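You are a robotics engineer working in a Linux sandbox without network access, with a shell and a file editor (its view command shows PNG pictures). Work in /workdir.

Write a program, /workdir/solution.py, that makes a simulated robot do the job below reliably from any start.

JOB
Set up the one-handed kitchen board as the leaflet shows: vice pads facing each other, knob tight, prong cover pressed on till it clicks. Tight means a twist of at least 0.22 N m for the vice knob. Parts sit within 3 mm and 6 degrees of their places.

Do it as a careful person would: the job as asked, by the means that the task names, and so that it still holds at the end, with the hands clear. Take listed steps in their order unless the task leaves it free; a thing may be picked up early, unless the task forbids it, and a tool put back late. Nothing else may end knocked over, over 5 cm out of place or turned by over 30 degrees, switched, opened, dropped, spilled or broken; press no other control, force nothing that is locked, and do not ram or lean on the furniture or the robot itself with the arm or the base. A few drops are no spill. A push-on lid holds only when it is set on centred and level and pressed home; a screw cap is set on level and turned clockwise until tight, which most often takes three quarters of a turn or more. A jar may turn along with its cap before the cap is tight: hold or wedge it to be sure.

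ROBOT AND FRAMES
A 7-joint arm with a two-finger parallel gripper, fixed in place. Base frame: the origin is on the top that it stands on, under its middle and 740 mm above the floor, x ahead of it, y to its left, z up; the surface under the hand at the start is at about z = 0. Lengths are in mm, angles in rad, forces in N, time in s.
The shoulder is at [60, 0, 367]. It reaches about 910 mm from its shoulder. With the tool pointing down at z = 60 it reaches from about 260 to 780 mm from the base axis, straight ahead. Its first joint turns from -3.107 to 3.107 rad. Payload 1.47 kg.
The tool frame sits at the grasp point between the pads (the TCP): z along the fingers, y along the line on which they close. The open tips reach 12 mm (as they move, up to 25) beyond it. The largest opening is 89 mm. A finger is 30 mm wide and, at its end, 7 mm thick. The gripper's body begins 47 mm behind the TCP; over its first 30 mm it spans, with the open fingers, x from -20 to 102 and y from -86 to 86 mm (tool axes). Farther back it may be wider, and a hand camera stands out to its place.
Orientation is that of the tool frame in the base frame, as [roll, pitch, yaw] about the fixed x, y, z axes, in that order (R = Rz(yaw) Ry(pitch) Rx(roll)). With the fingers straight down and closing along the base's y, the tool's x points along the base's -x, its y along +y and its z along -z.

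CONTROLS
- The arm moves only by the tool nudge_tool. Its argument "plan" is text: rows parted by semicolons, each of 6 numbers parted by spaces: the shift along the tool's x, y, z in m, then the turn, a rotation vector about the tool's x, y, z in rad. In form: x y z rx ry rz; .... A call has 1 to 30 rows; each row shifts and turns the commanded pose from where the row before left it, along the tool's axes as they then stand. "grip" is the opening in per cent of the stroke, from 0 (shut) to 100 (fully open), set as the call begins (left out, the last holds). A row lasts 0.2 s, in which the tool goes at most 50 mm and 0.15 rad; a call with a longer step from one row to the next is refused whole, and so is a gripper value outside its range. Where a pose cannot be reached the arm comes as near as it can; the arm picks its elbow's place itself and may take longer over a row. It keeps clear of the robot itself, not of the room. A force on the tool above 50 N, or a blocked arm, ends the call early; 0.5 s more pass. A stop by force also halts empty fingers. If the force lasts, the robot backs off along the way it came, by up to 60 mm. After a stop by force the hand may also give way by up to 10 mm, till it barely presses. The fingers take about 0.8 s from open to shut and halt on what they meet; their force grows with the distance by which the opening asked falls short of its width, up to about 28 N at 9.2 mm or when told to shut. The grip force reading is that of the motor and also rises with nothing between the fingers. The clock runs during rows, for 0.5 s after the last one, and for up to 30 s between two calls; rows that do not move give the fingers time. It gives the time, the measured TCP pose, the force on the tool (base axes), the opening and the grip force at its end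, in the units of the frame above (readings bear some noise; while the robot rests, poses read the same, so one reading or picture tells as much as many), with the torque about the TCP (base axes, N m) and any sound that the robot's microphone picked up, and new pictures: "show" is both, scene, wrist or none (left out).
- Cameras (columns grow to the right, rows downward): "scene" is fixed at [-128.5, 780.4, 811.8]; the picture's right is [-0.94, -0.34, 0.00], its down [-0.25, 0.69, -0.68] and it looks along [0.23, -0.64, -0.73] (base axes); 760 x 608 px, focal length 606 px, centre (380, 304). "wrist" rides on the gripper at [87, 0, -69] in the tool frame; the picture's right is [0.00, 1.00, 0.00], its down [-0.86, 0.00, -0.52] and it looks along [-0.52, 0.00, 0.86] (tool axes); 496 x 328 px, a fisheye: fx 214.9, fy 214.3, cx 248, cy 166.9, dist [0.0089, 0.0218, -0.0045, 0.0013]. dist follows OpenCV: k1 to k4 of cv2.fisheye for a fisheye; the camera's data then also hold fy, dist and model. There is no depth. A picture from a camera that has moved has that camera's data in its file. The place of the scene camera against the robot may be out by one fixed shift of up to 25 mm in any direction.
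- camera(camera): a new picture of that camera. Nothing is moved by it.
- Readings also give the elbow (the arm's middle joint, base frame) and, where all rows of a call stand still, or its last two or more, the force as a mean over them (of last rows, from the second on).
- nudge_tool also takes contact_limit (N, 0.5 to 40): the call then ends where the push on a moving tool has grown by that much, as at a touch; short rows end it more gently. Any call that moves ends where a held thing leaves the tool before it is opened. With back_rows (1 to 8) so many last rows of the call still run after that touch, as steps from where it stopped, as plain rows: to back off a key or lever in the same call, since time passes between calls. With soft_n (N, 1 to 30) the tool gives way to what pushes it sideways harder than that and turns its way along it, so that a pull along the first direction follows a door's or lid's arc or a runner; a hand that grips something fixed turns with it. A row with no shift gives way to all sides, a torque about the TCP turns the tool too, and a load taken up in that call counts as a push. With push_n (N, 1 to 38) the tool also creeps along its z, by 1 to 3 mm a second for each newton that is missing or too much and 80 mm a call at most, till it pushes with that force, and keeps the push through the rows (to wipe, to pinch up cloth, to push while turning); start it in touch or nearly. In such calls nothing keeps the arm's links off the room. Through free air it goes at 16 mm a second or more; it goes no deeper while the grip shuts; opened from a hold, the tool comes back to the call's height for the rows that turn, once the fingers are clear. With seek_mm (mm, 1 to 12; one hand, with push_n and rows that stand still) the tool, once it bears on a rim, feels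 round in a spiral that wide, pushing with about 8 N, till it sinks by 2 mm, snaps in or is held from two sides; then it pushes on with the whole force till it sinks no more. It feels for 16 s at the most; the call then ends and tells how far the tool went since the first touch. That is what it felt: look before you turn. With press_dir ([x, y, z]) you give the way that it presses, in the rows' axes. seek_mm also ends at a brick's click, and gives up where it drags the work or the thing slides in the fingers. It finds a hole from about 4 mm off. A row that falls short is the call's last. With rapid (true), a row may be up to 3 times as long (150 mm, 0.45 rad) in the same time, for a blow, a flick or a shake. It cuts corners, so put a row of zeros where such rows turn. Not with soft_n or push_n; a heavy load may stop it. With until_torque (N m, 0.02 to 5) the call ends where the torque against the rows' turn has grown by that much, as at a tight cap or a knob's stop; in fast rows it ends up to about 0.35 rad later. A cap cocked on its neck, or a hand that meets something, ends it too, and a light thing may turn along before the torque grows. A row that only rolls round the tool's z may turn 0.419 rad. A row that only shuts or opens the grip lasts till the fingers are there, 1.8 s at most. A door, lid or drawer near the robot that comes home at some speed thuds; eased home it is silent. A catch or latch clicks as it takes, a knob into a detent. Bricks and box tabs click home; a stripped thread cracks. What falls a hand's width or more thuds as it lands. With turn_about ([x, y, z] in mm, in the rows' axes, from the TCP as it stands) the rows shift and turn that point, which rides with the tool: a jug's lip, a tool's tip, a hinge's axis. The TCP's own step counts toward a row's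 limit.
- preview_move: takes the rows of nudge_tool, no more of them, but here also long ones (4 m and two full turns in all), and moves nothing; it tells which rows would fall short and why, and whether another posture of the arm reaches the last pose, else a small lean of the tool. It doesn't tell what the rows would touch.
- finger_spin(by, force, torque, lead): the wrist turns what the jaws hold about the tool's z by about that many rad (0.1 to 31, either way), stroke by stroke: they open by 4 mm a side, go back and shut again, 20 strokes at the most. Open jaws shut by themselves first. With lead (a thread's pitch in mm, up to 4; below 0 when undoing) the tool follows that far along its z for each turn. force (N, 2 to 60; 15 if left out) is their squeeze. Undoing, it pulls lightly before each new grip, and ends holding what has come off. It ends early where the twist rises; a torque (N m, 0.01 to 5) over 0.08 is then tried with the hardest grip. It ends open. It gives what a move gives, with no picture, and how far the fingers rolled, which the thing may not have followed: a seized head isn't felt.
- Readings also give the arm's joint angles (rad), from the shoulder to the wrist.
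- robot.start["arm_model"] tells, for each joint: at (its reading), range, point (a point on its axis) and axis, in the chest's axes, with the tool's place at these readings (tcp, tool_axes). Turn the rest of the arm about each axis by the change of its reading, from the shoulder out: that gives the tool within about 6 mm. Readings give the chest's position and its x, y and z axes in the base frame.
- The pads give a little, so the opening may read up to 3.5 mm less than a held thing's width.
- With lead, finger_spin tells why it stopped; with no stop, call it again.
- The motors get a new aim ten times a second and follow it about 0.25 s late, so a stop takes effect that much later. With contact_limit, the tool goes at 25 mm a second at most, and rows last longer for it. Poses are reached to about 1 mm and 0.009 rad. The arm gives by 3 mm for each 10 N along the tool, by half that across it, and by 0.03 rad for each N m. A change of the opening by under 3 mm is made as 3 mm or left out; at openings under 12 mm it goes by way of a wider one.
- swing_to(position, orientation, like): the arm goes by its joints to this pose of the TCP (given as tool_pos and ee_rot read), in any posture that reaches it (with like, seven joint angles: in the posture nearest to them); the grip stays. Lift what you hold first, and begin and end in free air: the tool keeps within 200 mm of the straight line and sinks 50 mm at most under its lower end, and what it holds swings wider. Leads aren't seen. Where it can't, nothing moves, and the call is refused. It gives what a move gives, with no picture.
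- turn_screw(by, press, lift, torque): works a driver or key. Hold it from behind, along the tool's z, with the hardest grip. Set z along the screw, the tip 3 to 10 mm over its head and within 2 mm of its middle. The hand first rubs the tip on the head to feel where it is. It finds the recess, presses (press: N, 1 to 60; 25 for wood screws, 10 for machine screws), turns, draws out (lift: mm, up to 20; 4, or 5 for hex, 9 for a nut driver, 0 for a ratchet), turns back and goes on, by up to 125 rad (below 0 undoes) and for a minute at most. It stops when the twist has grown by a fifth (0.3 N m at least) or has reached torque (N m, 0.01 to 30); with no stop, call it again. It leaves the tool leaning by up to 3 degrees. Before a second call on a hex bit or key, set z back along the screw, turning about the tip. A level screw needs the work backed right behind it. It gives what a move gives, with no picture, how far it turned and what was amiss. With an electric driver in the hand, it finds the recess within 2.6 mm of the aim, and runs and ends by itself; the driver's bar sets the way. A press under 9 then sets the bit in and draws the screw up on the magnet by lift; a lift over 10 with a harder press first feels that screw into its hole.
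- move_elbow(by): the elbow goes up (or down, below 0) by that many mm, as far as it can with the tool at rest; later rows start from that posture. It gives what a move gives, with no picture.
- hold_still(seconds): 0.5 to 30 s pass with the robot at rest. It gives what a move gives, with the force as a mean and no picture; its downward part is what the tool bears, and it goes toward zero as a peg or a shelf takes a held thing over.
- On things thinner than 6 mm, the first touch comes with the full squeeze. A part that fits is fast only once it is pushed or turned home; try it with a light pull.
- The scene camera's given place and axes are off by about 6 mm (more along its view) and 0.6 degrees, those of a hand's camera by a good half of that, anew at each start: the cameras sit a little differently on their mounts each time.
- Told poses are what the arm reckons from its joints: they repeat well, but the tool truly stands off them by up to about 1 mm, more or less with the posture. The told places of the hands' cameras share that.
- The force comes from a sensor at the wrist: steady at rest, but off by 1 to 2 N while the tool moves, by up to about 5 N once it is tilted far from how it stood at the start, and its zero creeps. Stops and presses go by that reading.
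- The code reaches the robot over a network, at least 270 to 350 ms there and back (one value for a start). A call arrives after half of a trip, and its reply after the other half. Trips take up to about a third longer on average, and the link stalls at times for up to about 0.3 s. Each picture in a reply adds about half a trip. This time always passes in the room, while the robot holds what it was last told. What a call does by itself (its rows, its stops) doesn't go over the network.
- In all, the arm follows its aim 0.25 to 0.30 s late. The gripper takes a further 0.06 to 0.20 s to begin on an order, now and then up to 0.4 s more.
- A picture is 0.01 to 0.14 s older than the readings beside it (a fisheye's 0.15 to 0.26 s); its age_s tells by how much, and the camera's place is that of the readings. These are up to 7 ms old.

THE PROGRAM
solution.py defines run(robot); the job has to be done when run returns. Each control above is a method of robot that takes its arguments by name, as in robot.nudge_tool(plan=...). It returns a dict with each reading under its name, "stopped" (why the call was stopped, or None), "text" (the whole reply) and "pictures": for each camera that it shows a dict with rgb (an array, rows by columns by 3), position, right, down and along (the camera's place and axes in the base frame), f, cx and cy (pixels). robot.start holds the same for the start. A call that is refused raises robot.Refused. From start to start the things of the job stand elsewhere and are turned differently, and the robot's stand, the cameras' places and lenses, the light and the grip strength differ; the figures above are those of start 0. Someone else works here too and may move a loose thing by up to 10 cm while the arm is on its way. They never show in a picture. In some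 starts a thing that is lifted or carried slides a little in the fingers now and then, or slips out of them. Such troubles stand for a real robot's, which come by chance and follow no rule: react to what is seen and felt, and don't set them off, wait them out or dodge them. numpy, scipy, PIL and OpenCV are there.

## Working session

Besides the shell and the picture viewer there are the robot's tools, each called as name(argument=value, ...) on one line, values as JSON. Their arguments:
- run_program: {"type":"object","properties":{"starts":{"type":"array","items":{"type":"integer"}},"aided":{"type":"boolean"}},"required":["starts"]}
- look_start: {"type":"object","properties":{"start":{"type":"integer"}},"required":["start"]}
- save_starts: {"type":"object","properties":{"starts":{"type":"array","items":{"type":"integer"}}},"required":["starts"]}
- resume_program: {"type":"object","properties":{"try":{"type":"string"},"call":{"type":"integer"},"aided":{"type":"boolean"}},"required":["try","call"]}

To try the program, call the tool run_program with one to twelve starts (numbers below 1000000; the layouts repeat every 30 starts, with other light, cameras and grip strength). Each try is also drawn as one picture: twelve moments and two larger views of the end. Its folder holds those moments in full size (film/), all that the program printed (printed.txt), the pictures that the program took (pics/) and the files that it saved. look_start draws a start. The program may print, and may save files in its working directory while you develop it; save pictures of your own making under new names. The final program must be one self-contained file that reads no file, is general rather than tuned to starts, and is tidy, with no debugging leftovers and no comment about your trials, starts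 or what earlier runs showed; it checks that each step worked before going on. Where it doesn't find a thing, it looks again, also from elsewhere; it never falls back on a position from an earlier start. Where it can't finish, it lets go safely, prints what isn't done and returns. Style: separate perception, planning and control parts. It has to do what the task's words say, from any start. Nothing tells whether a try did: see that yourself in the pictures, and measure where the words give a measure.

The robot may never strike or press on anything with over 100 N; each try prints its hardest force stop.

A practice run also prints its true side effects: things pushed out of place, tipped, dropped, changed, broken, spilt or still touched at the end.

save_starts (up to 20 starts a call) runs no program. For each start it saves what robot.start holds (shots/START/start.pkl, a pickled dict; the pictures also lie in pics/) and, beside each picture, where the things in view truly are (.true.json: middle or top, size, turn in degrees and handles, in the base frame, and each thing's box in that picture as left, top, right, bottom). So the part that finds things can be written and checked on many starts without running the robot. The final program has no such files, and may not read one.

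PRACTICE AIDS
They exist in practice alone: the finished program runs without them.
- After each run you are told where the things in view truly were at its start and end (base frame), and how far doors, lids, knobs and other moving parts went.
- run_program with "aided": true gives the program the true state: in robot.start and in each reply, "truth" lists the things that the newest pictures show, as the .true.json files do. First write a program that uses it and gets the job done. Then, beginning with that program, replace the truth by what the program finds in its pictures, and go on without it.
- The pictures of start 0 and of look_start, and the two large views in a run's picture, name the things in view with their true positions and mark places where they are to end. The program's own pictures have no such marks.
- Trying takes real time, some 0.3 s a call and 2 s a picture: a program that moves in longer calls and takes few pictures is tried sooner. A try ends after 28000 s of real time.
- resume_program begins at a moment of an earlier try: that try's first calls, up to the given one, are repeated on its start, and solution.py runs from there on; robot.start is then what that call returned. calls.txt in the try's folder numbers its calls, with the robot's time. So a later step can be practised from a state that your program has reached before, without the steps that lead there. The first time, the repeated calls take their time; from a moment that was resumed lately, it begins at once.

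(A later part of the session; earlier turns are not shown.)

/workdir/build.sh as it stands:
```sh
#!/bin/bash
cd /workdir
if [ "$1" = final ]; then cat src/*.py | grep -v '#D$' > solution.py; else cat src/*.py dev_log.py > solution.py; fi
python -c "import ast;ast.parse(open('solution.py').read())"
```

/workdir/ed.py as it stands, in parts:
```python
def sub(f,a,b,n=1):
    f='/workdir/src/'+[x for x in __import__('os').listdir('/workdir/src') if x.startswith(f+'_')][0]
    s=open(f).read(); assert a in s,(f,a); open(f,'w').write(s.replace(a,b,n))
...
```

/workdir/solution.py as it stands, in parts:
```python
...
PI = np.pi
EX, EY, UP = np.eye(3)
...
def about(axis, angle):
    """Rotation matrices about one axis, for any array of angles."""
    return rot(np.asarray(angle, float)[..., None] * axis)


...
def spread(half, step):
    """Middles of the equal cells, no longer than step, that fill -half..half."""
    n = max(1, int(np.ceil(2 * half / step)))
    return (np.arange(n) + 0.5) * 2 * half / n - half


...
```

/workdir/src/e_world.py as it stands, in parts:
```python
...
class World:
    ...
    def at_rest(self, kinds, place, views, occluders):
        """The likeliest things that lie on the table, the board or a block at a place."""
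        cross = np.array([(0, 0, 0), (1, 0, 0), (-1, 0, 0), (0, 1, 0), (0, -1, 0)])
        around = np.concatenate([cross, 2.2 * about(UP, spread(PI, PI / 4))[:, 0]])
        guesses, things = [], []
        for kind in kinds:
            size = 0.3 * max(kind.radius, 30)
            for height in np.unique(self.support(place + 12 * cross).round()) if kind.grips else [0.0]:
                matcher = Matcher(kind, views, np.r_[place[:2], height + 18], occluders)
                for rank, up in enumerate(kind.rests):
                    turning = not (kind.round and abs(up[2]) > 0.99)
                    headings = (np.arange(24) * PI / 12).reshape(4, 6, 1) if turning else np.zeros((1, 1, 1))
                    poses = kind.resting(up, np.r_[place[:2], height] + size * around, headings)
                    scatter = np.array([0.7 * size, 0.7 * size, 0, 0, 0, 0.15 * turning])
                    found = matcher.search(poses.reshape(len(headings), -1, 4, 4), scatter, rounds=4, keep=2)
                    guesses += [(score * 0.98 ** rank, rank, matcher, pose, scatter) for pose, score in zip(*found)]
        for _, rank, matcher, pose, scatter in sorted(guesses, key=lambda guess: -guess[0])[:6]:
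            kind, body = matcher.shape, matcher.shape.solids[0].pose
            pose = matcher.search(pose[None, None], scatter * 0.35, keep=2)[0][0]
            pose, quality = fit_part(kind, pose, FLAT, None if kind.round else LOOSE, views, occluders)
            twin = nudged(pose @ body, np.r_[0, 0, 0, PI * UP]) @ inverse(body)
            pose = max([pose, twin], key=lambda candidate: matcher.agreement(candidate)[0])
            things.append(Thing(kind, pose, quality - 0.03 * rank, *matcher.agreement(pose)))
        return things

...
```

```bash
cd /workdir && cat src/h_arm.py src/i_worker.py
```

```text
# =============================================================================
# Control: the arm
# =============================================================================

class Setback(Exception):
    """A move did not go as planned; the step looks again and starts anew."""


class OutOfReach(Setback):
    """The arm cannot go down to a pose that the planner took for reachable."""


class Arm:
    """The robot's controls in terms of poses in the base frame."""

    STILL = np.zeros(6)
    STIFFNESS = 3.5
    SWING_STEP = np.array([0.9, 0.6, 0.7, 0.6, 0.8, 0.7, 1.6])

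    def __init__(self, robot):
        self.robot = robot
        self.take(robot.start)

    def take(self, reply):
        self.reply = reply
        self.pose = frame(reply['tool_pos'], Rotation.from_euler('xyz', reply['ee_rot']).as_matrix())
        self.joints = np.array(reply['joint angles'], float)
        self.force = np.array(reply.get('mean force', reply['ft_force']), float)
        self.moment = np.array(reply['moment'], float)
        self.opening = float(np.clip(reply['grip_width'], 0, FULL_OPENING))

    def said(self, *words):
        return any(word in self.reply['text'] for word in words)

    @property
    def cut_short(self):
        return bool(self.reply.get('stopped')) or self.said('stopped in', 'out of reach')

    def rows_to(self, target, step, turn=0.12):
        """Rows for a straight move from the present pose."""
        change = offset(target, self.pose)
        n = int(max(1, np.ceil(np.linalg.norm(change[:3]) / step), np.ceil(np.linalg.norm(change[3:]) / turn)))
        axes = nudged(self.pose, np.outer(np.arange(n) / n, change))[:, :3, :3]
        return list(np.hstack([change[:3] @ axes / 1000, change[3:] @ axes]) / n)

    @staticmethod
    def text(rows):
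        return ';'.join(' '.join('%.6f' % value for value in row) for row in rows)

    def run(self, rows, **options):
        """Run rows; False where they were cut short."""
        for first in range(0, len(rows), 30):
            self.take(self.robot.nudge_tool(plan=self.text(rows[first:first + 30]), **options))
            if self.cut_short:
                log('   cut:', (self.reply.get('stopped') or str([l for l in self.reply['text'].split('\n') if 'stop' in l or 'reach' in l]))[:70], self.pose[:3, 3], self.force)  #D
                return False
        return True

    def line(self, target, step=20.0, **options):
        return self.run(self.rows_to(target, step), **options)

    def settle(self, target, tolerance=0.25):
        """Take out what the arm falls short of a pose by."""
        for _ in range(4):
            miss = offset(target, self.pose)
            if np.linalg.norm(miss[:2]) < tolerance and abs(miss[2]) < 2 * tolerance and np.abs(miss[3:]).max() < 0.005:
                return
            if not self.line(target, 5):
                return

    def roll(self, angle, step=0.4, lead=0.0, **options):
        """Turn about the tool's z, advancing by lead for each turn."""
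        n = int(np.ceil(abs(angle) / step))
        return self.run([np.array([0, 0, lead / (2000 * PI), 0, 0, 1]) * angle / n for _ in range(n)], **options)

    def preview(self, target):
        change = offset(target, self.pose) @ np.kron(np.eye(2), self.pose[:3, :3])
        return self.robot.preview_move(plan=self.text([change * (1e-3, 1e-3, 1e-3, 1, 1, 1)]))['text']

    def reaches(self, target):
        """Whether a straight move gets to a pose."""
        return 'fall short' not in self.preview(target)

    def could_reach(self, target):
        """Whether any posture holds the tool at a pose."""
        text = self.preview(target)
        return 'fall short' not in text or 'another posture' in text

    def ease(self, unloaded):
        """Rise until the hand no longer presses down."""
        for _ in range(3):
            load = self.force[2] - unloaded[2]
            if load > 2.5:
                self.line(shifted(self.pose, (load - 1) / self.STIFFNESS * UP))

    def grip(self, opening):
        self.run([self.STILL], grip=float(np.clip(100 * opening / 89, 0, 100)))

    def swing(self, q, splits=2):
        """Go to a posture by the joints; False where the tool did not get there."""
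        pose = tool_pose(q)
        try:
            self.take(self.robot.swing_to(position=pose[:3, 3].tolist(), like=q.tolist(),
                                          orientation=Rotation.from_matrix(pose[:3, :3]).as_euler('xyz').tolist()))
        except self.robot.Refused:
            log('refused', self.joints, q, __import__('sys').exc_info()[1])  #D
            if splits:
                return self.swing((self.joints + q) / 2, splits - 1) and self.swing(q, splits - 1)
            if self.reaches(pose):
                self.line(pose, 5, contact_limit=15)
        return np.linalg.norm(self.pose[:3, 3] - pose[:3, 3]) < 8

    def picture(self):
        self.run([self.STILL], show='wrist')
        return self.reply['pictures']['wrist']


# =============================================================================
# Control: looking, travelling and handling
# =============================================================================

class Worker:
    """Looks at things, takes them up and lets them go, and keeps the known world up to date."""

    def __init__(self, robot):
        self.arm, self.world = Arm(robot), World()
        self.planner = Planner(self.world)
        self.held, self.width, self.in_hand = None, 0.0, np.eye(4)
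        self.down, self.unsure = UP, False

    # ---- travelling

    @property
    def cloud(self):
        hand = hand_cloud(round(self.arm.opening))
        return hand if self.held is None else np.concatenate([hand, carry(self.in_hand, self.held.kind.cloud)])

    @property
    def obstacles(self):
        return [UNKNOWN_ROOM] if self.world.board is None else self.world.solids()

    def rise(self):
        hover = hover_pose(self.arm.pose, self.cloud, self.obstacles)
        if hover[2, 3] > self.arm.pose[2, 3] + 4 and carry(self.arm.pose, self.cloud)[:, 2].min() < HOVER + 40:
            self.arm.line(hover, 8)
            self.feel_load()

    def travel(self, q):
        self.rise()
        for margin in (22, 12):
            path = plan_path(self.arm.joints, q, self.cloud, self.obstacles + [LAYER], margin)
            if path is not None:
                break
        else:
            path = route_over(self.arm.joints, q, self.cloud, self.obstacles + [LAYER])
        if path is None:
            raise Setback('there is no clear path')
        for corner in path:
            for posture in between(self.arm.joints, corner, Arm.SWING_STEP):
                arrived = self.arm.swing(posture)
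                self.feel_load()
                if not arrived:
                    raise Setback('the arm did not get where it was sent')

    def fly_over(self, tool, posture):
        """Travel to above a tool pose, in a posture from which the arm can go straight down to it."""
        hover = hover_pose(tool, self.cloud, self.obstacles)
        q, cost = best_postures(hover[None], self.obstacles, posture)
        if np.isfinite(cost[0]):
            self.travel(q[0])
            if self.arm.reaches(tool):
                return
            log('   preview:', self.arm.preview(tool), self.arm.joints, posture)  #D
        self.planner.vetoes.append(tool)
        raise OutOfReach('the arm cannot go down there')

    def descend(self, tool):
        """Go down to a pose through what should be free air."""
        self.arm.settle(shifted(tool, (self.arm.pose[2, 3] - tool[2, 3]) * UP), 1.5)
        arrived = self.arm.line(tool, 3.0, contact_limit=8)
        self.feel_load()
        if not arrived and self.arm.pose[2, 3] > tool[2, 3] + 2:
            raise Setback('something is in the way')
        self.arm.settle(tool)

    # ---- looking

    def view(self):
        picture = self.arm.picture()
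        view = View(picture, self.arm.pose, self.arm.opening, self.world.calibration)
        if self.held is not None:
            view.load = placed(self.held.kind.solids, view.tool @ self.in_hand)
        return view

    def views_from(self, postures):
        views = []
        for q in postures:
            try:
                self.travel(q)
            except Setback:
                log('   view skipped')  #D
                continue
            views.append(self.view())
        return views

    def look_at(self, place, count, distance=190, without=(), views=()):
        """The given views and some more of a place, from other sides."""
        taken = [unit(place - view.eye) for view in views]
        return list(views) + self.views_from(viewpoints(place, distance, count, self.arm.joints, self.cloud, self.obstacles,
                                                        self.world.occluders(without), taken))

    def follow_board(self, views):
        """Make sure of the board's place; where it is no longer there, search for it from higher up."""
        if views and self.world.track_board(views, views[-1].load):
            return
        views = self.look_at(self.world.board[:3, 3], 3, 330)
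        if not views or not (self.world.track_board(views) or self.world.find_board(views)):
            raise Setback('the board is not in sight')
        self.world.find_leaflet(views)
        raise Setback('the board has moved')

    # ---- taking up and letting go

    def feel_load(self):
        """Notice when the fingers have shut on nothing."""
        if self.held is not None and (self.arm.opening < self.width - 5.5 or self.arm.said('left the tool')):
            log('LOST', self.held.kind.name, self.arm.opening, self.arm.pose[:3, 3])  #D
            self.held = None
            self.world.last_lost = self.arm.pose[:3, 3] * (1, 1, 0)
            raise Setback('the part slipped out')

    def see_load(self, view):
        """Refit the held part's pose in the hand; True where it has slid."""
        self.feel_load()
        before = self.in_hand
        self.in_hand, agreement = self.world.fit_held(self.held.kind, before, view, self.down)
        self.down, slid = -view.tool[2, :3], not np.allclose(self.in_hand, before, atol=1e-3)
        log('   in hand a%.2f' % agreement, offset(self.in_hand, before) if slid else '')  #D
        if agreement < 0:
            raise Setback('the part sits badly in the fingers')
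        self.unsure |= slid
        return slid

    def take_hold(self, thing, plan, views):
        """Make sure from above that a part still lies where it was seen, and close the fingers on it."""
        kind, thing.pose = thing.kind, plan.poses[0]
        self.fly_over(thing.pose @ plan.hold, plan.postures[0])
        view = self.view()
        fresh = self.world.judge(kind, thing.pose, FLAT * (0.05, 0.05, 1, 1, 1, 0.05), None, [view], [thing])
        log('   pre-grasp q%.2f a%.2f' % (fresh.quality, fresh.agreement), offset(fresh.pose, thing.pose))  #D
        if fresh.belief < 0.6 * thing.belief or np.linalg.norm(fresh.middle - thing.middle) > 2.5:
            raise Setback('the part is no longer where it was')
        thing.pose = self.world.judge(kind, thing.pose, FLAT, None, views + [view], [thing]).pose
        self.descend(thing.pose @ plan.hold)
        before = self.arm.pose
        self.arm.grip(0)
        log('   gripped', self.arm.opening, self.arm.reply['gripper_force'], offset(self.arm.pose, thing.pose @ plan.hold), self.arm.force)  #D
        if not plan.width - 5 < self.arm.opening < plan.width + 2:
            raise Setback('the fingers did not close on the part')
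        self.world.things.remove(thing)
        self.held, self.width, self.in_hand = thing, plan.width, squared(inverse(before) @ thing.pose, plan.hold)
        self.down, self.unsure = -before[2, :3], False

    def let_go(self, play=PLAY):
        thing, self.held = self.held, None
        thing.pose = self.arm.pose @ self.in_hand
        self.world.things.append(thing)
        self.arm.grip(self.width + play)
        self.rise()
        return thing

    def touch_down(self, tool, force, beyond=0.0):
        """Sink slowly towards a pose until the hand presses with a force.

        Gives how far above the pose it ends, and whether something clicked.
        """
        unloaded = self.arm.force
        self.arm.line(shifted(tool, -(beyond + force / Arm.STIFFNESS) * UP), 0.9, contact_limit=force)
        above, clicked = self.arm.pose[2, 3] - tool[2, 3], self.arm.said('snap', 'click')
        log('   touch', offset(self.arm.pose, tool), self.arm.force - unloaded, self.arm.said('snap', 'click'))  #D
        self.arm.ease(unloaded)
        return above, clicked

    @property
    def grip(self):
        return Grip(self.width, inverse(self.in_hand)[None], np.zeros(1))

    def lay_down(self, pose=None):
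        """Set the held part on the free table; in a given pose if that can be done."""
        for _ in range(7):
            plan = self.planner.putting_away(self.held, self.grip, pose)
            if plan is None:
                break
            pose = plan.poses[0]
            tool = pose @ plan.hold
            try:
                self.fly_over(tool, plan.postures[0])
            except OutOfReach:
                continue
            if self.see_load(self.view()):
                continue
            self.descend(shifted(tool, 8 * UP))
            if self.see_load(self.view()):
                continue
            self.touch_down(tool, 3.5, beyond=3)
            self.let_go(WIDE_PLAY)
            return
        raise Setback('the part cannot be laid down as it is held')

    def free_hand(self):
        """After a setback: get clear, and set down whatever the hand holds."""
        for plan_it in (True, True, False):
            try:
                if self.held is None and self.arm.pose[2, 3] < HOVER and self.arm.opening < self.width + 3:
                    self.arm.grip(self.arm.opening + PLAY)
                self.rise()
                if self.held is not None and plan_it:
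                    self.lay_down()
                elif self.held is not None:
                    self.drop_gently()
                return
            except Setback as setback:
                log('   free_hand:', setback)  #D
                continue

    def drop_gently(self):
        """Lower a part whose pose in the hand is unsure onto a free spot until it touches, and open."""
        spots = self.planner.free_spots(self.held)
        tools = frame(spots[:, None] + (0, 0, 40), about(UP, spread(PI, PI / 4)) @ POINTING_DOWN).reshape(-1, 4, 4)
        q, cost = best_postures(tools, self.obstacles)
        cost -= 0.1 * clearance(self.obstacles + STAND, carry(tools, hand_cloud(FULL_OPENING))).min(-1, initial=60)
        if len(tools):
            self.fly_over(tools[cost.argmin()], q[cost.argmin()])
        self.arm.line(shifted(self.arm.pose, (tip_depth(self.width) + 3 - self.arm.pose[2, 3]) * UP), 1.5, contact_limit=4)
        self.let_go(WIDE_PLAY)
```

```bash
cd /workdir && cat src/j_job.py; cat dev_log.py; cat ed.py; cat sm.sh
```

```text
# =============================================================================
# Control: the job
# =============================================================================

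class Job(Worker):
    """Surveys the table and works through the leaflet's steps."""

    ATTEMPTS = 20

    def __init__(self, robot):
        super().__init__(robot)
        self.done, self.troubles, self.attempts = {}, {}, [0] * len(STEPS)
        self.board_origin = None

    # ---- finding things

    def survey(self):
        """Look all round, find the board, correct the camera on it, and find everything else."""
        arm, world = self.arm, self.world
        arm.line(shifted(arm.pose, max(0, 380 - arm.pose[2, 3]) * UP), 40)
        views = []
        for radius, height in ((480, 520), (380, 560), (560, 500)):
            views += self.views_from(survey_postures(radius, height, arm.pose[1, 3] > 0))
            if views and world.find_board(views):
                break
        else:
            raise Setback('the board was not found')
        world.balance_colours(views)
        world.find_leaflet(views)
        close = self.views_from(calibration_postures(world.board, self.cloud, self.obstacles))
        board, quality = calibrate(world.board, close + nearest_views(views, world.board[:3, 3], 4), [])
        log('calibrated', len(close), quality, board[:3, 3], offset(world.calibration.mount, np.eye(4)))  #D
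        world.set_board(board)
        self.board_origin = board[:3, 3]
        world.detect(views + close)
        if world.missing():
            self.search(world.missing())

    def search(self, kinds):
        """Look over the table bit by bit, from where a part was last lost outwards, until the kinds are found."""
        world = self.world
        places = list(carry(world.board, np.array([(x, y, -10.0) for x in (-440, -220, 0, 220, 440) for y in (-170, 140)])))
        places = [place for place in places if clearance(STAND, place + 70 * UP) > 0]
        origin = self.arm.pose[:3, 3] if world.last_lost is None else world.last_lost
        places = [origin * (1, 1, 0)] + sorted(places, key=lambda place: np.linalg.norm(place - origin))
        world.last_lost = None
        self.arm.grip(FULL_OPENING)
        for place in places:
            if not set(kinds) & set(world.missing()):
                return
            log('search', place.round(), [k.name for k in world.missing()])  #D
            views = self.look_at(place, 2, 300)
            if views:
                world.review(views)

    def locate(self, kind):
        """A loose part of a kind, freshly measured from close by, and the views of it.

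        One that lies on the board comes first, since it may be in the way of the others.
        """
        world = self.world
        for _ in range(5):
            if not world.loose(kind):
                self.search([kind])
            if not world.loose(kind):
                break
            thing = max(world.loose(kind), key=lambda t: (world.support(t.middle) == BOARD_TOP, self.planner.elbow_room(t)))
            place = thing.middle
            self.arm.grip(FULL_OPENING)
            views = self.look_at(place, 3, without=[thing])
            if not views:
                raise Setback('the %s cannot be seen from close by' % kind.name)
            known = list(world.things)
            world.review(views, thing)
            for found in world.loose(kind):
                if found not in known and np.linalg.norm(found.middle - place) < 30:
                    return found, views
            if not world.loose(kind):
                world.last_lost = place
        raise Setback('the %s was not found' % kind.name)

    # ---- single actions

    def make_room(self, index):
        """Slide the board out, with the shut fingers in its pocket, where the robot's stand overhangs its holes."""
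        world, arm = self.world, self.arm
        in_pocket = frame((*POCKET, tip_depth(0) - 8), about(UP, [0, PI]) @ POINTING_DOWN)
        for _ in range(3):
            shift = min(self.planner.shove(index), 44 - 0.9 * np.linalg.norm(world.board[:3, 3] - self.board_origin))
            if shift < 5:
                return
            arm.grip(0)
            q, cost = best_postures(world.board @ in_pocket, self.obstacles)
            self.fly_over(world.board @ in_pocket[cost.argmin()], q[cost.argmin()])
            self.follow_board([self.view()])
            self.descend(world.board @ in_pocket[cost.argmin()])
            start, way = arm.pose, world.board[:3, 1]
            # Short strokes that rise a little keep the board's feet from digging in.
            for _ in range(int(shift / 2) + 4):
                if (arm.pose - start)[:3, 3] @ way < shift + POCKET_PLAY - 1.5:
                    arm.line(shifted(arm.pose, 4 * way + 0.4 * UP), 1.4, contact_limit=14)
            log('   shoved', shift, arm.pose[:3, 3] - start[:3, 3], arm.force)  #D
            world.set_board(shoved(world.board, max(0.0, (arm.pose - start)[:3, 3] @ way - POCKET_PLAY)))
            arm.line(shifted(arm.pose, -POCKET_PLAY * way))
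            self.follow_board(self.look_at(world.board[:3, 3], 1, 260))

    def plan(self, thing, step):
        for _ in range(8):
            plan, direct = self.planner.transfer(thing, step)
            if plan is None:
                break
            self.arm.grip(plan.width + PLAY)
            barred = [pose @ plan.hold for pose in plan.poses if not self.arm.could_reach(pose @ plan.hold)]
            log('plan', direct, show(plan), *['BARRED %s %s' % (b[:3, 3].round(), self.arm.preview(b)) for b in barred])  #D
            if not barred:
                return plan, direct
            self.planner.vetoes += barred
        raise Setback('no way was found to take the %s' % thing.kind.name)

    def line_up(self, step):
        """Bring the held part to just above its seat.

        Gives the tool's pose at which the part is to be let go, and how far above that it may first meet something.
        """
        world = self.world
        for _ in range(8):
            plan = self.planner.fitting(step, self.grip)
            if plan is None:
                break
            goal = inverse(world.board) @ plan.poses[0]
            drop = step.entry - (goal[2, 3] - step.seat[2, 3])
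            try:
                self.fly_over(plan.poses[0] @ inverse(self.in_hand), plan.postures[0])
            except OutOfReach:
                continue
            for close in (False, True):
                view = self.view()
                slid = self.see_load(view)
                self.follow_board([view])
                if slid or np.linalg.norm((world.board @ goal - plan.poses[0])[:3, 3]) > 4:
                    break
                tool = world.board @ goal @ inverse(self.in_hand)
                if close:
                    self.arm.settle(shifted(tool, (drop + 3) * UP), 0.2)
                    return tool, drop
                self.descend(shifted(tool, (drop + 5) * UP))
        raise Setback('the part cannot be fitted as it is held')

    def insert(self, step):
        """Set the held part into its seat and push it home; a knob is only set onto its stud. True at a click."""
        arm = self.arm
        for attempt in range(4):
            tool, drop = self.line_up(step)
            log('   lined up', offset(arm.pose, tool))  #D
            allowed = drop - 1.2 if step.kind is KNOB else 0.36 * drop
            beyond = -step.push / Arm.STIFFNESS if drop < step.entry - 1 else 3
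            above, clicked = self.touch_down(tool, step.push, beyond)
            if above > allowed and attempt:
                unloaded = arm.force
                arm.run([Arm.STILL] * 4, push_n=min(step.push, 12), seek_mm=4, press_dir=(-arm.pose[2, :3]).tolist())
                above = arm.pose[2, 3] - tool[2, 3]
                log('   seek', above, arm.reply['text'][-300:].replace('\n', ' '))  #D
                arm.ease(unloaded)
            self.feel_load()
            if above < allowed:
                return clicked
            if self.unsure and abs(above - drop) < 6:
                # A picture leaves open how far along the line of sight the part has slid; the touch tells.
                sight = unit(self.in_hand[:3, 3] - CAMERA_IN_TOOL)
                self.in_hand = shifted(self.in_hand, sight * (above - drop) / max(-tool[2, :3] @ sight, 0.5))
                self.unsure = False
            arm.line(shifted(arm.pose, (drop + 6 - above) * UP), 3)
            self.feel_load()
        raise Setback('the part does not go in')

    def tighten(self, unloaded, end):
        """Turn on in small steps, at most to an angle of the last joint; gives the largest twist borne at rest."""
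        twist = self.arm.moment[2] - unloaded
        for _ in range(12):
            if twist > TIGHT + 0.12 or self.arm.joints[6] > end:
                break
            self.arm.roll(0.03)
            twist = max(twist, self.arm.moment[2] - unloaded)
            log('   stroke on', round(self.arm.moment[2] - unloaded, 3), self.arm.joints[6])  #D
        return twist

    def screw_down(self, step):
        """Turn the held knob clockwise, stroke by stroke; True once it has borne more than the twist asked for."""
        arm, world = self.arm, self.world
        origin, zero, unloaded = arm.pose, arm.joints[6], arm.moment[2]
        travel = origin[2, 3] - (world.board @ step.seat @ inverse(self.in_hand))[2, 3]
        back, forward = roll_range(arm.joints, working_cloud(self.width)[0], world.solids(slab=False))
        log('   rolls', back, forward, arm.joints, arm.moment)  #D
        turned = 0.0
        for _ in range(int(60 / (forward - back)) + 2 if forward - back > 0.5 else 0):
            start = arm.joints[6]
            stopped = not arm.roll(zero + forward - start, 0.1, THREAD_PITCH, until_torque=TIGHT + 0.03)
            twist = self.tighten(unloaded, zero + forward) if stopped else 0.0
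            turned += arm.joints[6] - start
            log('   stroke', round(turned, 1), round(twist, 3), arm.force, arm.pose[:3, 3] - origin[:3, 3], round(travel, 1))  #D
            if twist > TIGHT + (0.12 if arm.joints[6] > zero + forward else 0.05):
                return True
            arm.grip(self.width + PLAY)
            arm.roll(zero + back - arm.joints[6])
            depth = min(THREAD_PITCH * turned / (2 * PI), travel)
            arm.settle(origin @ frame((0, 0, depth), about(UP, back)), 0.3)
            unloaded = arm.moment[2]
            arm.grip(0)
            self.feel_load()
        return False

    def press_home(self, thing, step):
        """Press on a part's top with the shut fingers."""
        plan = choose_hold(presses(thing.kind), [self.planner.where_it_lies(thing)])
        if plan is None:
            raise Setback('the top of the %s is out of reach' % thing.kind.name)
        tool = plan.poses[0] @ plan.hold
        self.arm.grip(0)
        self.fly_over(tool, plan.postures[0])
        self.descend(tool)
        self.touch_down(tool, step.push + 8, 6 + thing.pose[2, 3] - (self.world.board @ step.seat)[2, 3])
        self.rise()

    def inspect(self, thing, step, views):
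        """Whether the views show a part right home in its seat; the known world takes over what they show."""
        self.follow_board(views)
        seen, miss = self.world.misfit(thing, step, views)
        log('inspect', thing.kind.name, 'q%.2f a%.2f' % (seen.quality, seen.agreement), miss)  #D
        home = seen.belief > 0.9 and np.linalg.norm(miss[:2]) < 2.4 and miss[2] < 1.5 and np.linalg.norm(miss[3:]) < 0.07
        thing.pose, thing.seat = seen.pose, inverse(self.world.board) @ seen.pose if home else None
        thing.quality, thing.agreement, thing.pixels = seen.quality, seen.agreement, seen.pixels
        return home

    def secure(self, thing, step, fast):
        """Look at a part that was set in, and press on it if it stands proud or is not yet fast. True once it is home."""
        for pressed in (False, True):
            views = self.look_at(thing.middle, 1, without=[thing], views=[self.view()])
            if self.inspect(thing, step, views) and (fast or pressed):
                return True
            thing.seat = None
            if pressed or step.kind in (KNOB, SLIDING_JAW, HOLDER) or thing.belief < 0.9 or not self.world.sits_in(thing, step):
                return False
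            self.press_home(thing, step)

    def verify(self, index, views=()):
        """Whether a fitted part is still in its seat; if it is not, its step counts as not done."""
        thing, step = self.done[index], STEPS[index]
        near = nearest_views(views, thing.middle, 3, self.world.occluders([thing]))
        if self.world.shut_in(step) or near and self.inspect(thing, step, near):
            return True
        if not self.inspect(thing, step, self.look_at(thing.middle, 3, without=[thing])):
            del self.done[index]
        return index in self.done

    # ---- the steps

    def fetch(self, thing, step, views):
        """Take up a step's part so that it can be fitted; False where it only got as far as a stopover."""
        if step.kind is KNOB and np.linalg.norm((thing.pose - self.world.board @ step.seat)[:2, 3]) < 4:
            # A knob that sits on its stud is screwed on from there.
            plan = choose_hold(grips(KNOB), [self.planner.where_it_lies(thing, step.lean)])
            if plan is not None:
                self.arm.grip(plan.width + PLAY)
                self.take_hold(thing, plan, views)
                return True
        plan, direct = self.plan(thing, step)
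        self.take_hold(thing, plan, views)
        self.rise()
        if not direct:
            self.lay_down(plan.poses[-1])
        return direct

    def attempt(self, index):
        """One go at a step; gives the part if it ends in its seat."""
        step = STEPS[index]
        if step.kind in GUARDS:
            self.make_room(index)
        thing, views = self.locate(step.kind)
        if step.kind is not KNOB and self.world.sits_in(thing, step):
            if self.secure(thing, step, step.kind is not COVER):
                return thing
            thing, views = self.locate(step.kind)
        # A go that went wrong may have disturbed the part underneath.
        if self.attempts[index] > 1 and step.needs is not None and not self.verify(STEP_OF[step.needs]):
            return None
        if not self.fetch(thing, step, views):
            return None
        on_stud = step.kind is KNOB and (self.arm.pose @ self.in_hand)[2, 3] < BOARD_TOP + STUD_HEIGHT + 1
        clicked = not on_stud and self.insert(step)
        fast = self.screw_down(step) if step.kind is KNOB else clicked or step.kind is not COVER
        thing = self.let_go()
        return thing if self.secure(thing, step, fast) else None

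    def next_step(self):
        """The first step that is still to do and can be done, or None."""
        fitted = [thing.kind for thing in self.done.values()]
        for index, step in enumerate(STEPS):
            ready = step.needs in fitted + [None] and step.under not in fitted
            if index not in self.done and ready and self.attempts[index] < self.ATTEMPTS:
                return index
        return None

    def perform(self, index):
        log('==== step', STEPS[index].kind.name)  #D
        self.attempts[index] += 1
        try:
            thing = self.attempt(index)
        except (Setback, self.arm.robot.Refused) as setback:
            log('SETBACK', setback)  #D
            self.troubles[index] = str(setback)
            self.free_hand()
            return
        if thing is not None:
            self.done[index] = thing

    def check(self):
        """Look over the whole board once more."""
        log('==== check')  #D
        self.arm.grip(FULL_OPENING)
        ends = carry(self.world.board, np.outer((-90, 90), EX))
        views = [view for end in ends for view in self.look_at(end, 2, 230)]
        for index in list(self.done):
            self.verify(index, views)

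    def work(self):
        self.survey()
        for _ in range(4):
            while self.next_step() is not None:
                self.perform(self.next_step())
            try:
                self.check()
            except Setback as setback:
                log('SETBACK in check', setback)  #D
                continue
            if self.next_step() is None:
                return

    def finish(self):
        """Leave the hand empty and clear of the board, and tell how things stand."""
        self.free_hand()
        self.arm.line(shifted(self.arm.pose, max(0, 220 - self.arm.pose[2, 3]) * UP))
        for index, step in enumerate(STEPS):
            if index not in self.done:
                print('Not done: %s (%s).' % (step.kind.name, self.troubles.get(index, 'it is not in its place')))
        if len(self.done) == len(STEPS):
            print('The board is set up.')


def run(robot):
    job = Job(robot)
    watch(job)  #D
    try:
        job.work()
    except (Setback, robot.Refused) as trouble:
        print('Stopped: %s.' % trouble)
    job.finish()


# ---- development aids
import time as _time, pickle as _pickle
np.set_printoptions(suppress=True, precision=3, linewidth=250)
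_JOB = [None]
_SHOTS = []
def log(*a, level=0):
    t = _JOB[0].arm.reply['t'] if _JOB[0] else 0
    n = _JOB[0].calls[0] if _JOB[0] else 0
    print('%4d %5.0f %3d' % (n, t, len(_SHOTS)), *a, file=open('log%d.txt' % level, 'a'))
def show(pl):
    if pl is None: return 'NONE'
    return 'c%.1f w%.0f ' % (pl.cost, pl.width) + ' '.join('%s tilt%.0f' % ((P @ pl.hold)[:3, 3].round().astype(int), np.degrees(np.arccos(np.clip(-(P @ pl.hold)[2, 2], -1, 1)))) for P in pl.poses)
def watch(job):
    _JOB[0] = job; job.calls = [0]
    take = job.arm.take
    def counted(reply):
        take(reply); job.calls[0] += 1
        if 'heard' in reply['text']: log('   HEARD', reply['text'][reply['text'].index('heard'):][:80].replace('\n', ' '))
    job.arm.take = counted
    view = job.view
    def saved():
        v = view(); r = job.arm.reply; w = job.world; pic = dict(v.data); pic['rgb'] = cv2.imencode('.png', pic['rgb'])[1]
        state = dict(pic=pic, tool=job.arm.pose, opening=job.arm.opening, joints=job.arm.joints, cal=vars(w.calibration).copy(), board=w.board, leaflet=w.leaflet, truth=r.get('truth'),
                     things=[(list(KIT).index(t.kind), t.pose, t.seat) for t in w.things], held=None if job.held is None else (list(KIT).index(job.held.kind), job.in_hand, job.width))
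        _pickle.dump(state, open('views.pkl', 'ab')); _SHOTS.append(0)
        return v
    job.view = saved
    fin = job.finish
    def finish():
        fin(); log('END cpu %.0f' % _time.process_time(), job.world.board[:3, 3] if job.world.board is not None else '')
    job.finish = finish
def sub(f,a,b,n=1):
    f='/workdir/src/'+[x for x in __import__('os').listdir('/workdir/src') if x.startswith(f+'_')][0]
    s=open(f).read(); assert a in s,(f,a); open(f,'w').write(s.replace(a,b,n))
def between(f,a,b,new):
    f='/workdir/src/'+[x for x in __import__('os').listdir('/workdir/src') if x.startswith(f+'_')][0]
    s=open(f).read(); i=s.index(a); j=s.index(b,i) if b else len(s); open(f,'w').write(s[:i]+new+s[j:])
#!/bin/bash
for d in /workdir/runs/$1_start*; do echo "=== $(basename $d)"; grep 'SETBACK\|shoved\|LOST\|refused\|BARRED\|seek\|search\|forget\|skipped\|END\|free_hand\|preview\|plan False' $d/log0.txt | cut -c1-${2:-150}; done
```

```bash
cd /workdir && python - <<'E'
from ed import *
sub('e',"""        around = np.concatenate([cross, 2.2 * about(UP, spread(PI, PI / 4))[:, 0]])
        guesses, things = [], []
        for kind in kinds:
            size = 0.3 * max(kind.radius, 30)
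""","""        ring = 2.2 * about(UP, spread(PI, PI / 4))[:, 0]
        guesses, things = [], []
        for kind in kinds:
            size = 0.3 * max(kind.radius, 30)
            around = np.concatenate([cross, ring]) if kind.grips else cross
""")
E
./build.sh final; awk 'length>120{print FILENAME": "FNR": "length": "$0}' solution.py; python -m pyflakes solution.py 2>&1 | head; cat reg.py
```

```text
solution.py: 413: 124: PEG = Kind('jar peg', [cylinder(22, (0, 35.5), 'blue'), cylinder(14.6, (35.5, 40), 'blue'), cylinder(9, (-14, 0), 'steel')],
solution.py: 691: 125:         clear = view.sees(points, occluders, 0.3) & view.sees(points + outward / view.scale(points)[:, None], occluders, 0.3)
solution.py: 715: 121:         self.misses = ticks[peak] + np.clip(0.25 * (left - right) / np.minimum(left - 2 * top + right, -1e-6), -0.5, 0.5)
solution.py: 777: 121:         step = robust_step(slopes, np.concatenate([e.misses for e in edges]), np.concatenate([e.weights for e in edges]),
solution.py: 944: 122:             pose, quality = fit_edges(BOARD_MARKS, self.board, (5, 5, 0.3, 0.001, 0.001, 0.02), views, occluders, reaches)
solution.py: 980: 126:             places += list(spots[fresh & self.in_work_area(spots) & (areas > largest ** 2 / 25) & (areas < 4 * largest ** 2)])
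solution.py: 989: 123:         places = places[clearance(known + STAND + placed(BOARD_MARKS[-1:], shifted(self.board, 22 * UP)), places, 20) > 12]
solution.py: 1070: 124:         things = self.doubt(things, 0.1, occluders) + self.doubt(self.at_rest(kinds, place, views, occluders), 0, occluders)
solution.py: 1274: 123:         tools = frame(about(UP, bearing) @ (380, 0, height) + SHOULDER * EX, about(UP, spread(PI, PI / 4)) @ POINTING_DOWN)
solution.py: 1405: 125:     return shifted(pinch, -pinch[1, 3] * EY) @ frame(axes=swing_onto(pose[:3, :3] @ hold[:3, 1], EY)) @ inverse(pinch) @ pose
solution.py: 1823: 124:         return list(views) + self.views_from(viewpoints(place, distance, count, self.arm.joints, self.cloud, self.obstacles,
solution.py: 1942: 123:         self.arm.line(shifted(self.arm.pose, (tip_depth(self.width) + 3 - self.arm.pose[2, 3]) * UP), 1.5, contact_limit=4)
solution.py: 1986: 124:         places = list(carry(world.board, np.array([(x, y, -10.0) for x in (-440, -220, 0, 220, 440) for y in (-170, 140)])))
solution.py: 2010: 124:             thing = max(world.loose(kind), key=lambda t: (world.support(t.middle) == BOARD_TOP, self.planner.elbow_room(t)))
solution.py: 2164: 121:         home = seen.belief > 0.9 and np.linalg.norm(miss[:2]) < 2.4 and miss[2] < 1.5 and np.linalg.norm(miss[3:]) < 0.07
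solution.py: 2170: 122:         """Look at a part that was set in, and press on it if it stands proud or is not yet fast. True once it is home."""
solution.py: 2176: 128:             if pressed or step.kind in (KNOB, SLIDING_JAW, HOLDER) or thing.belief < 0.9 or not self.world.sits_in(thing, step):
python3.13: No module named pyflakes
import os; os.environ['OMP_NUM_THREADS']='1'
import sys,glob,multiprocessing as mp
import rv,dv
from rv import *
dv.log=lambda *a,level=0:None
def one(run):
    cv2.setNumThreads(1)
    f=open('/workdir/runs/%s/views.pkl'%run,'rb'); V=[None]
    n=int([l for l in open('/workdir/runs/%s/log0.txt'%run) if 'calibrated' in l][0].split()[2])
    for k in range(n+1): V.append(pickle.load(f))
    w=world_of(V[n+1]); w.things=[]
    views=[restore(V[k],w.calibration) for k in range(1,n+1)]
    T={}
    for k in range(1,n+1):
        for t in V[k]['truth'] or []: T[(t['name'],tuple(t['centre']))]=t
    t0=time.time(); w.detect(views); out=[]
    for t in w.things:
        c=carry(t.pose,boxc(t.kind)[None])[0]
        d=min([np.linalg.norm(c-x['centre']) for x in T.values() if t.kind.name in x['name']]+[999])
        if d>5: out.append('OFF %s %.0f b%.2f'%(t.kind.name,d,t.belief))
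    return '%s %.0fs missing %s %s'%(run,time.time()-t0,[k.name for k in w.missing()],out)
if __name__=='__main__':
    runs={}
    for d in sorted(glob.glob('/workdir/runs/0[2-9]*_start*/views.pkl')):
        r=d.split('/')[3]
        if os.path.getsize(d)>1e7: runs[r.split('_')[1]]=r
    with mp.Pool(4) as p:
        res=p.map(one,list(runs.values()))
    print(len(res),'runs; mean s',np.mean([float(r.split()[1][:-1]) for r in res]))
    for r in res:
        if 'missing [] []' not in r: print(r)
```

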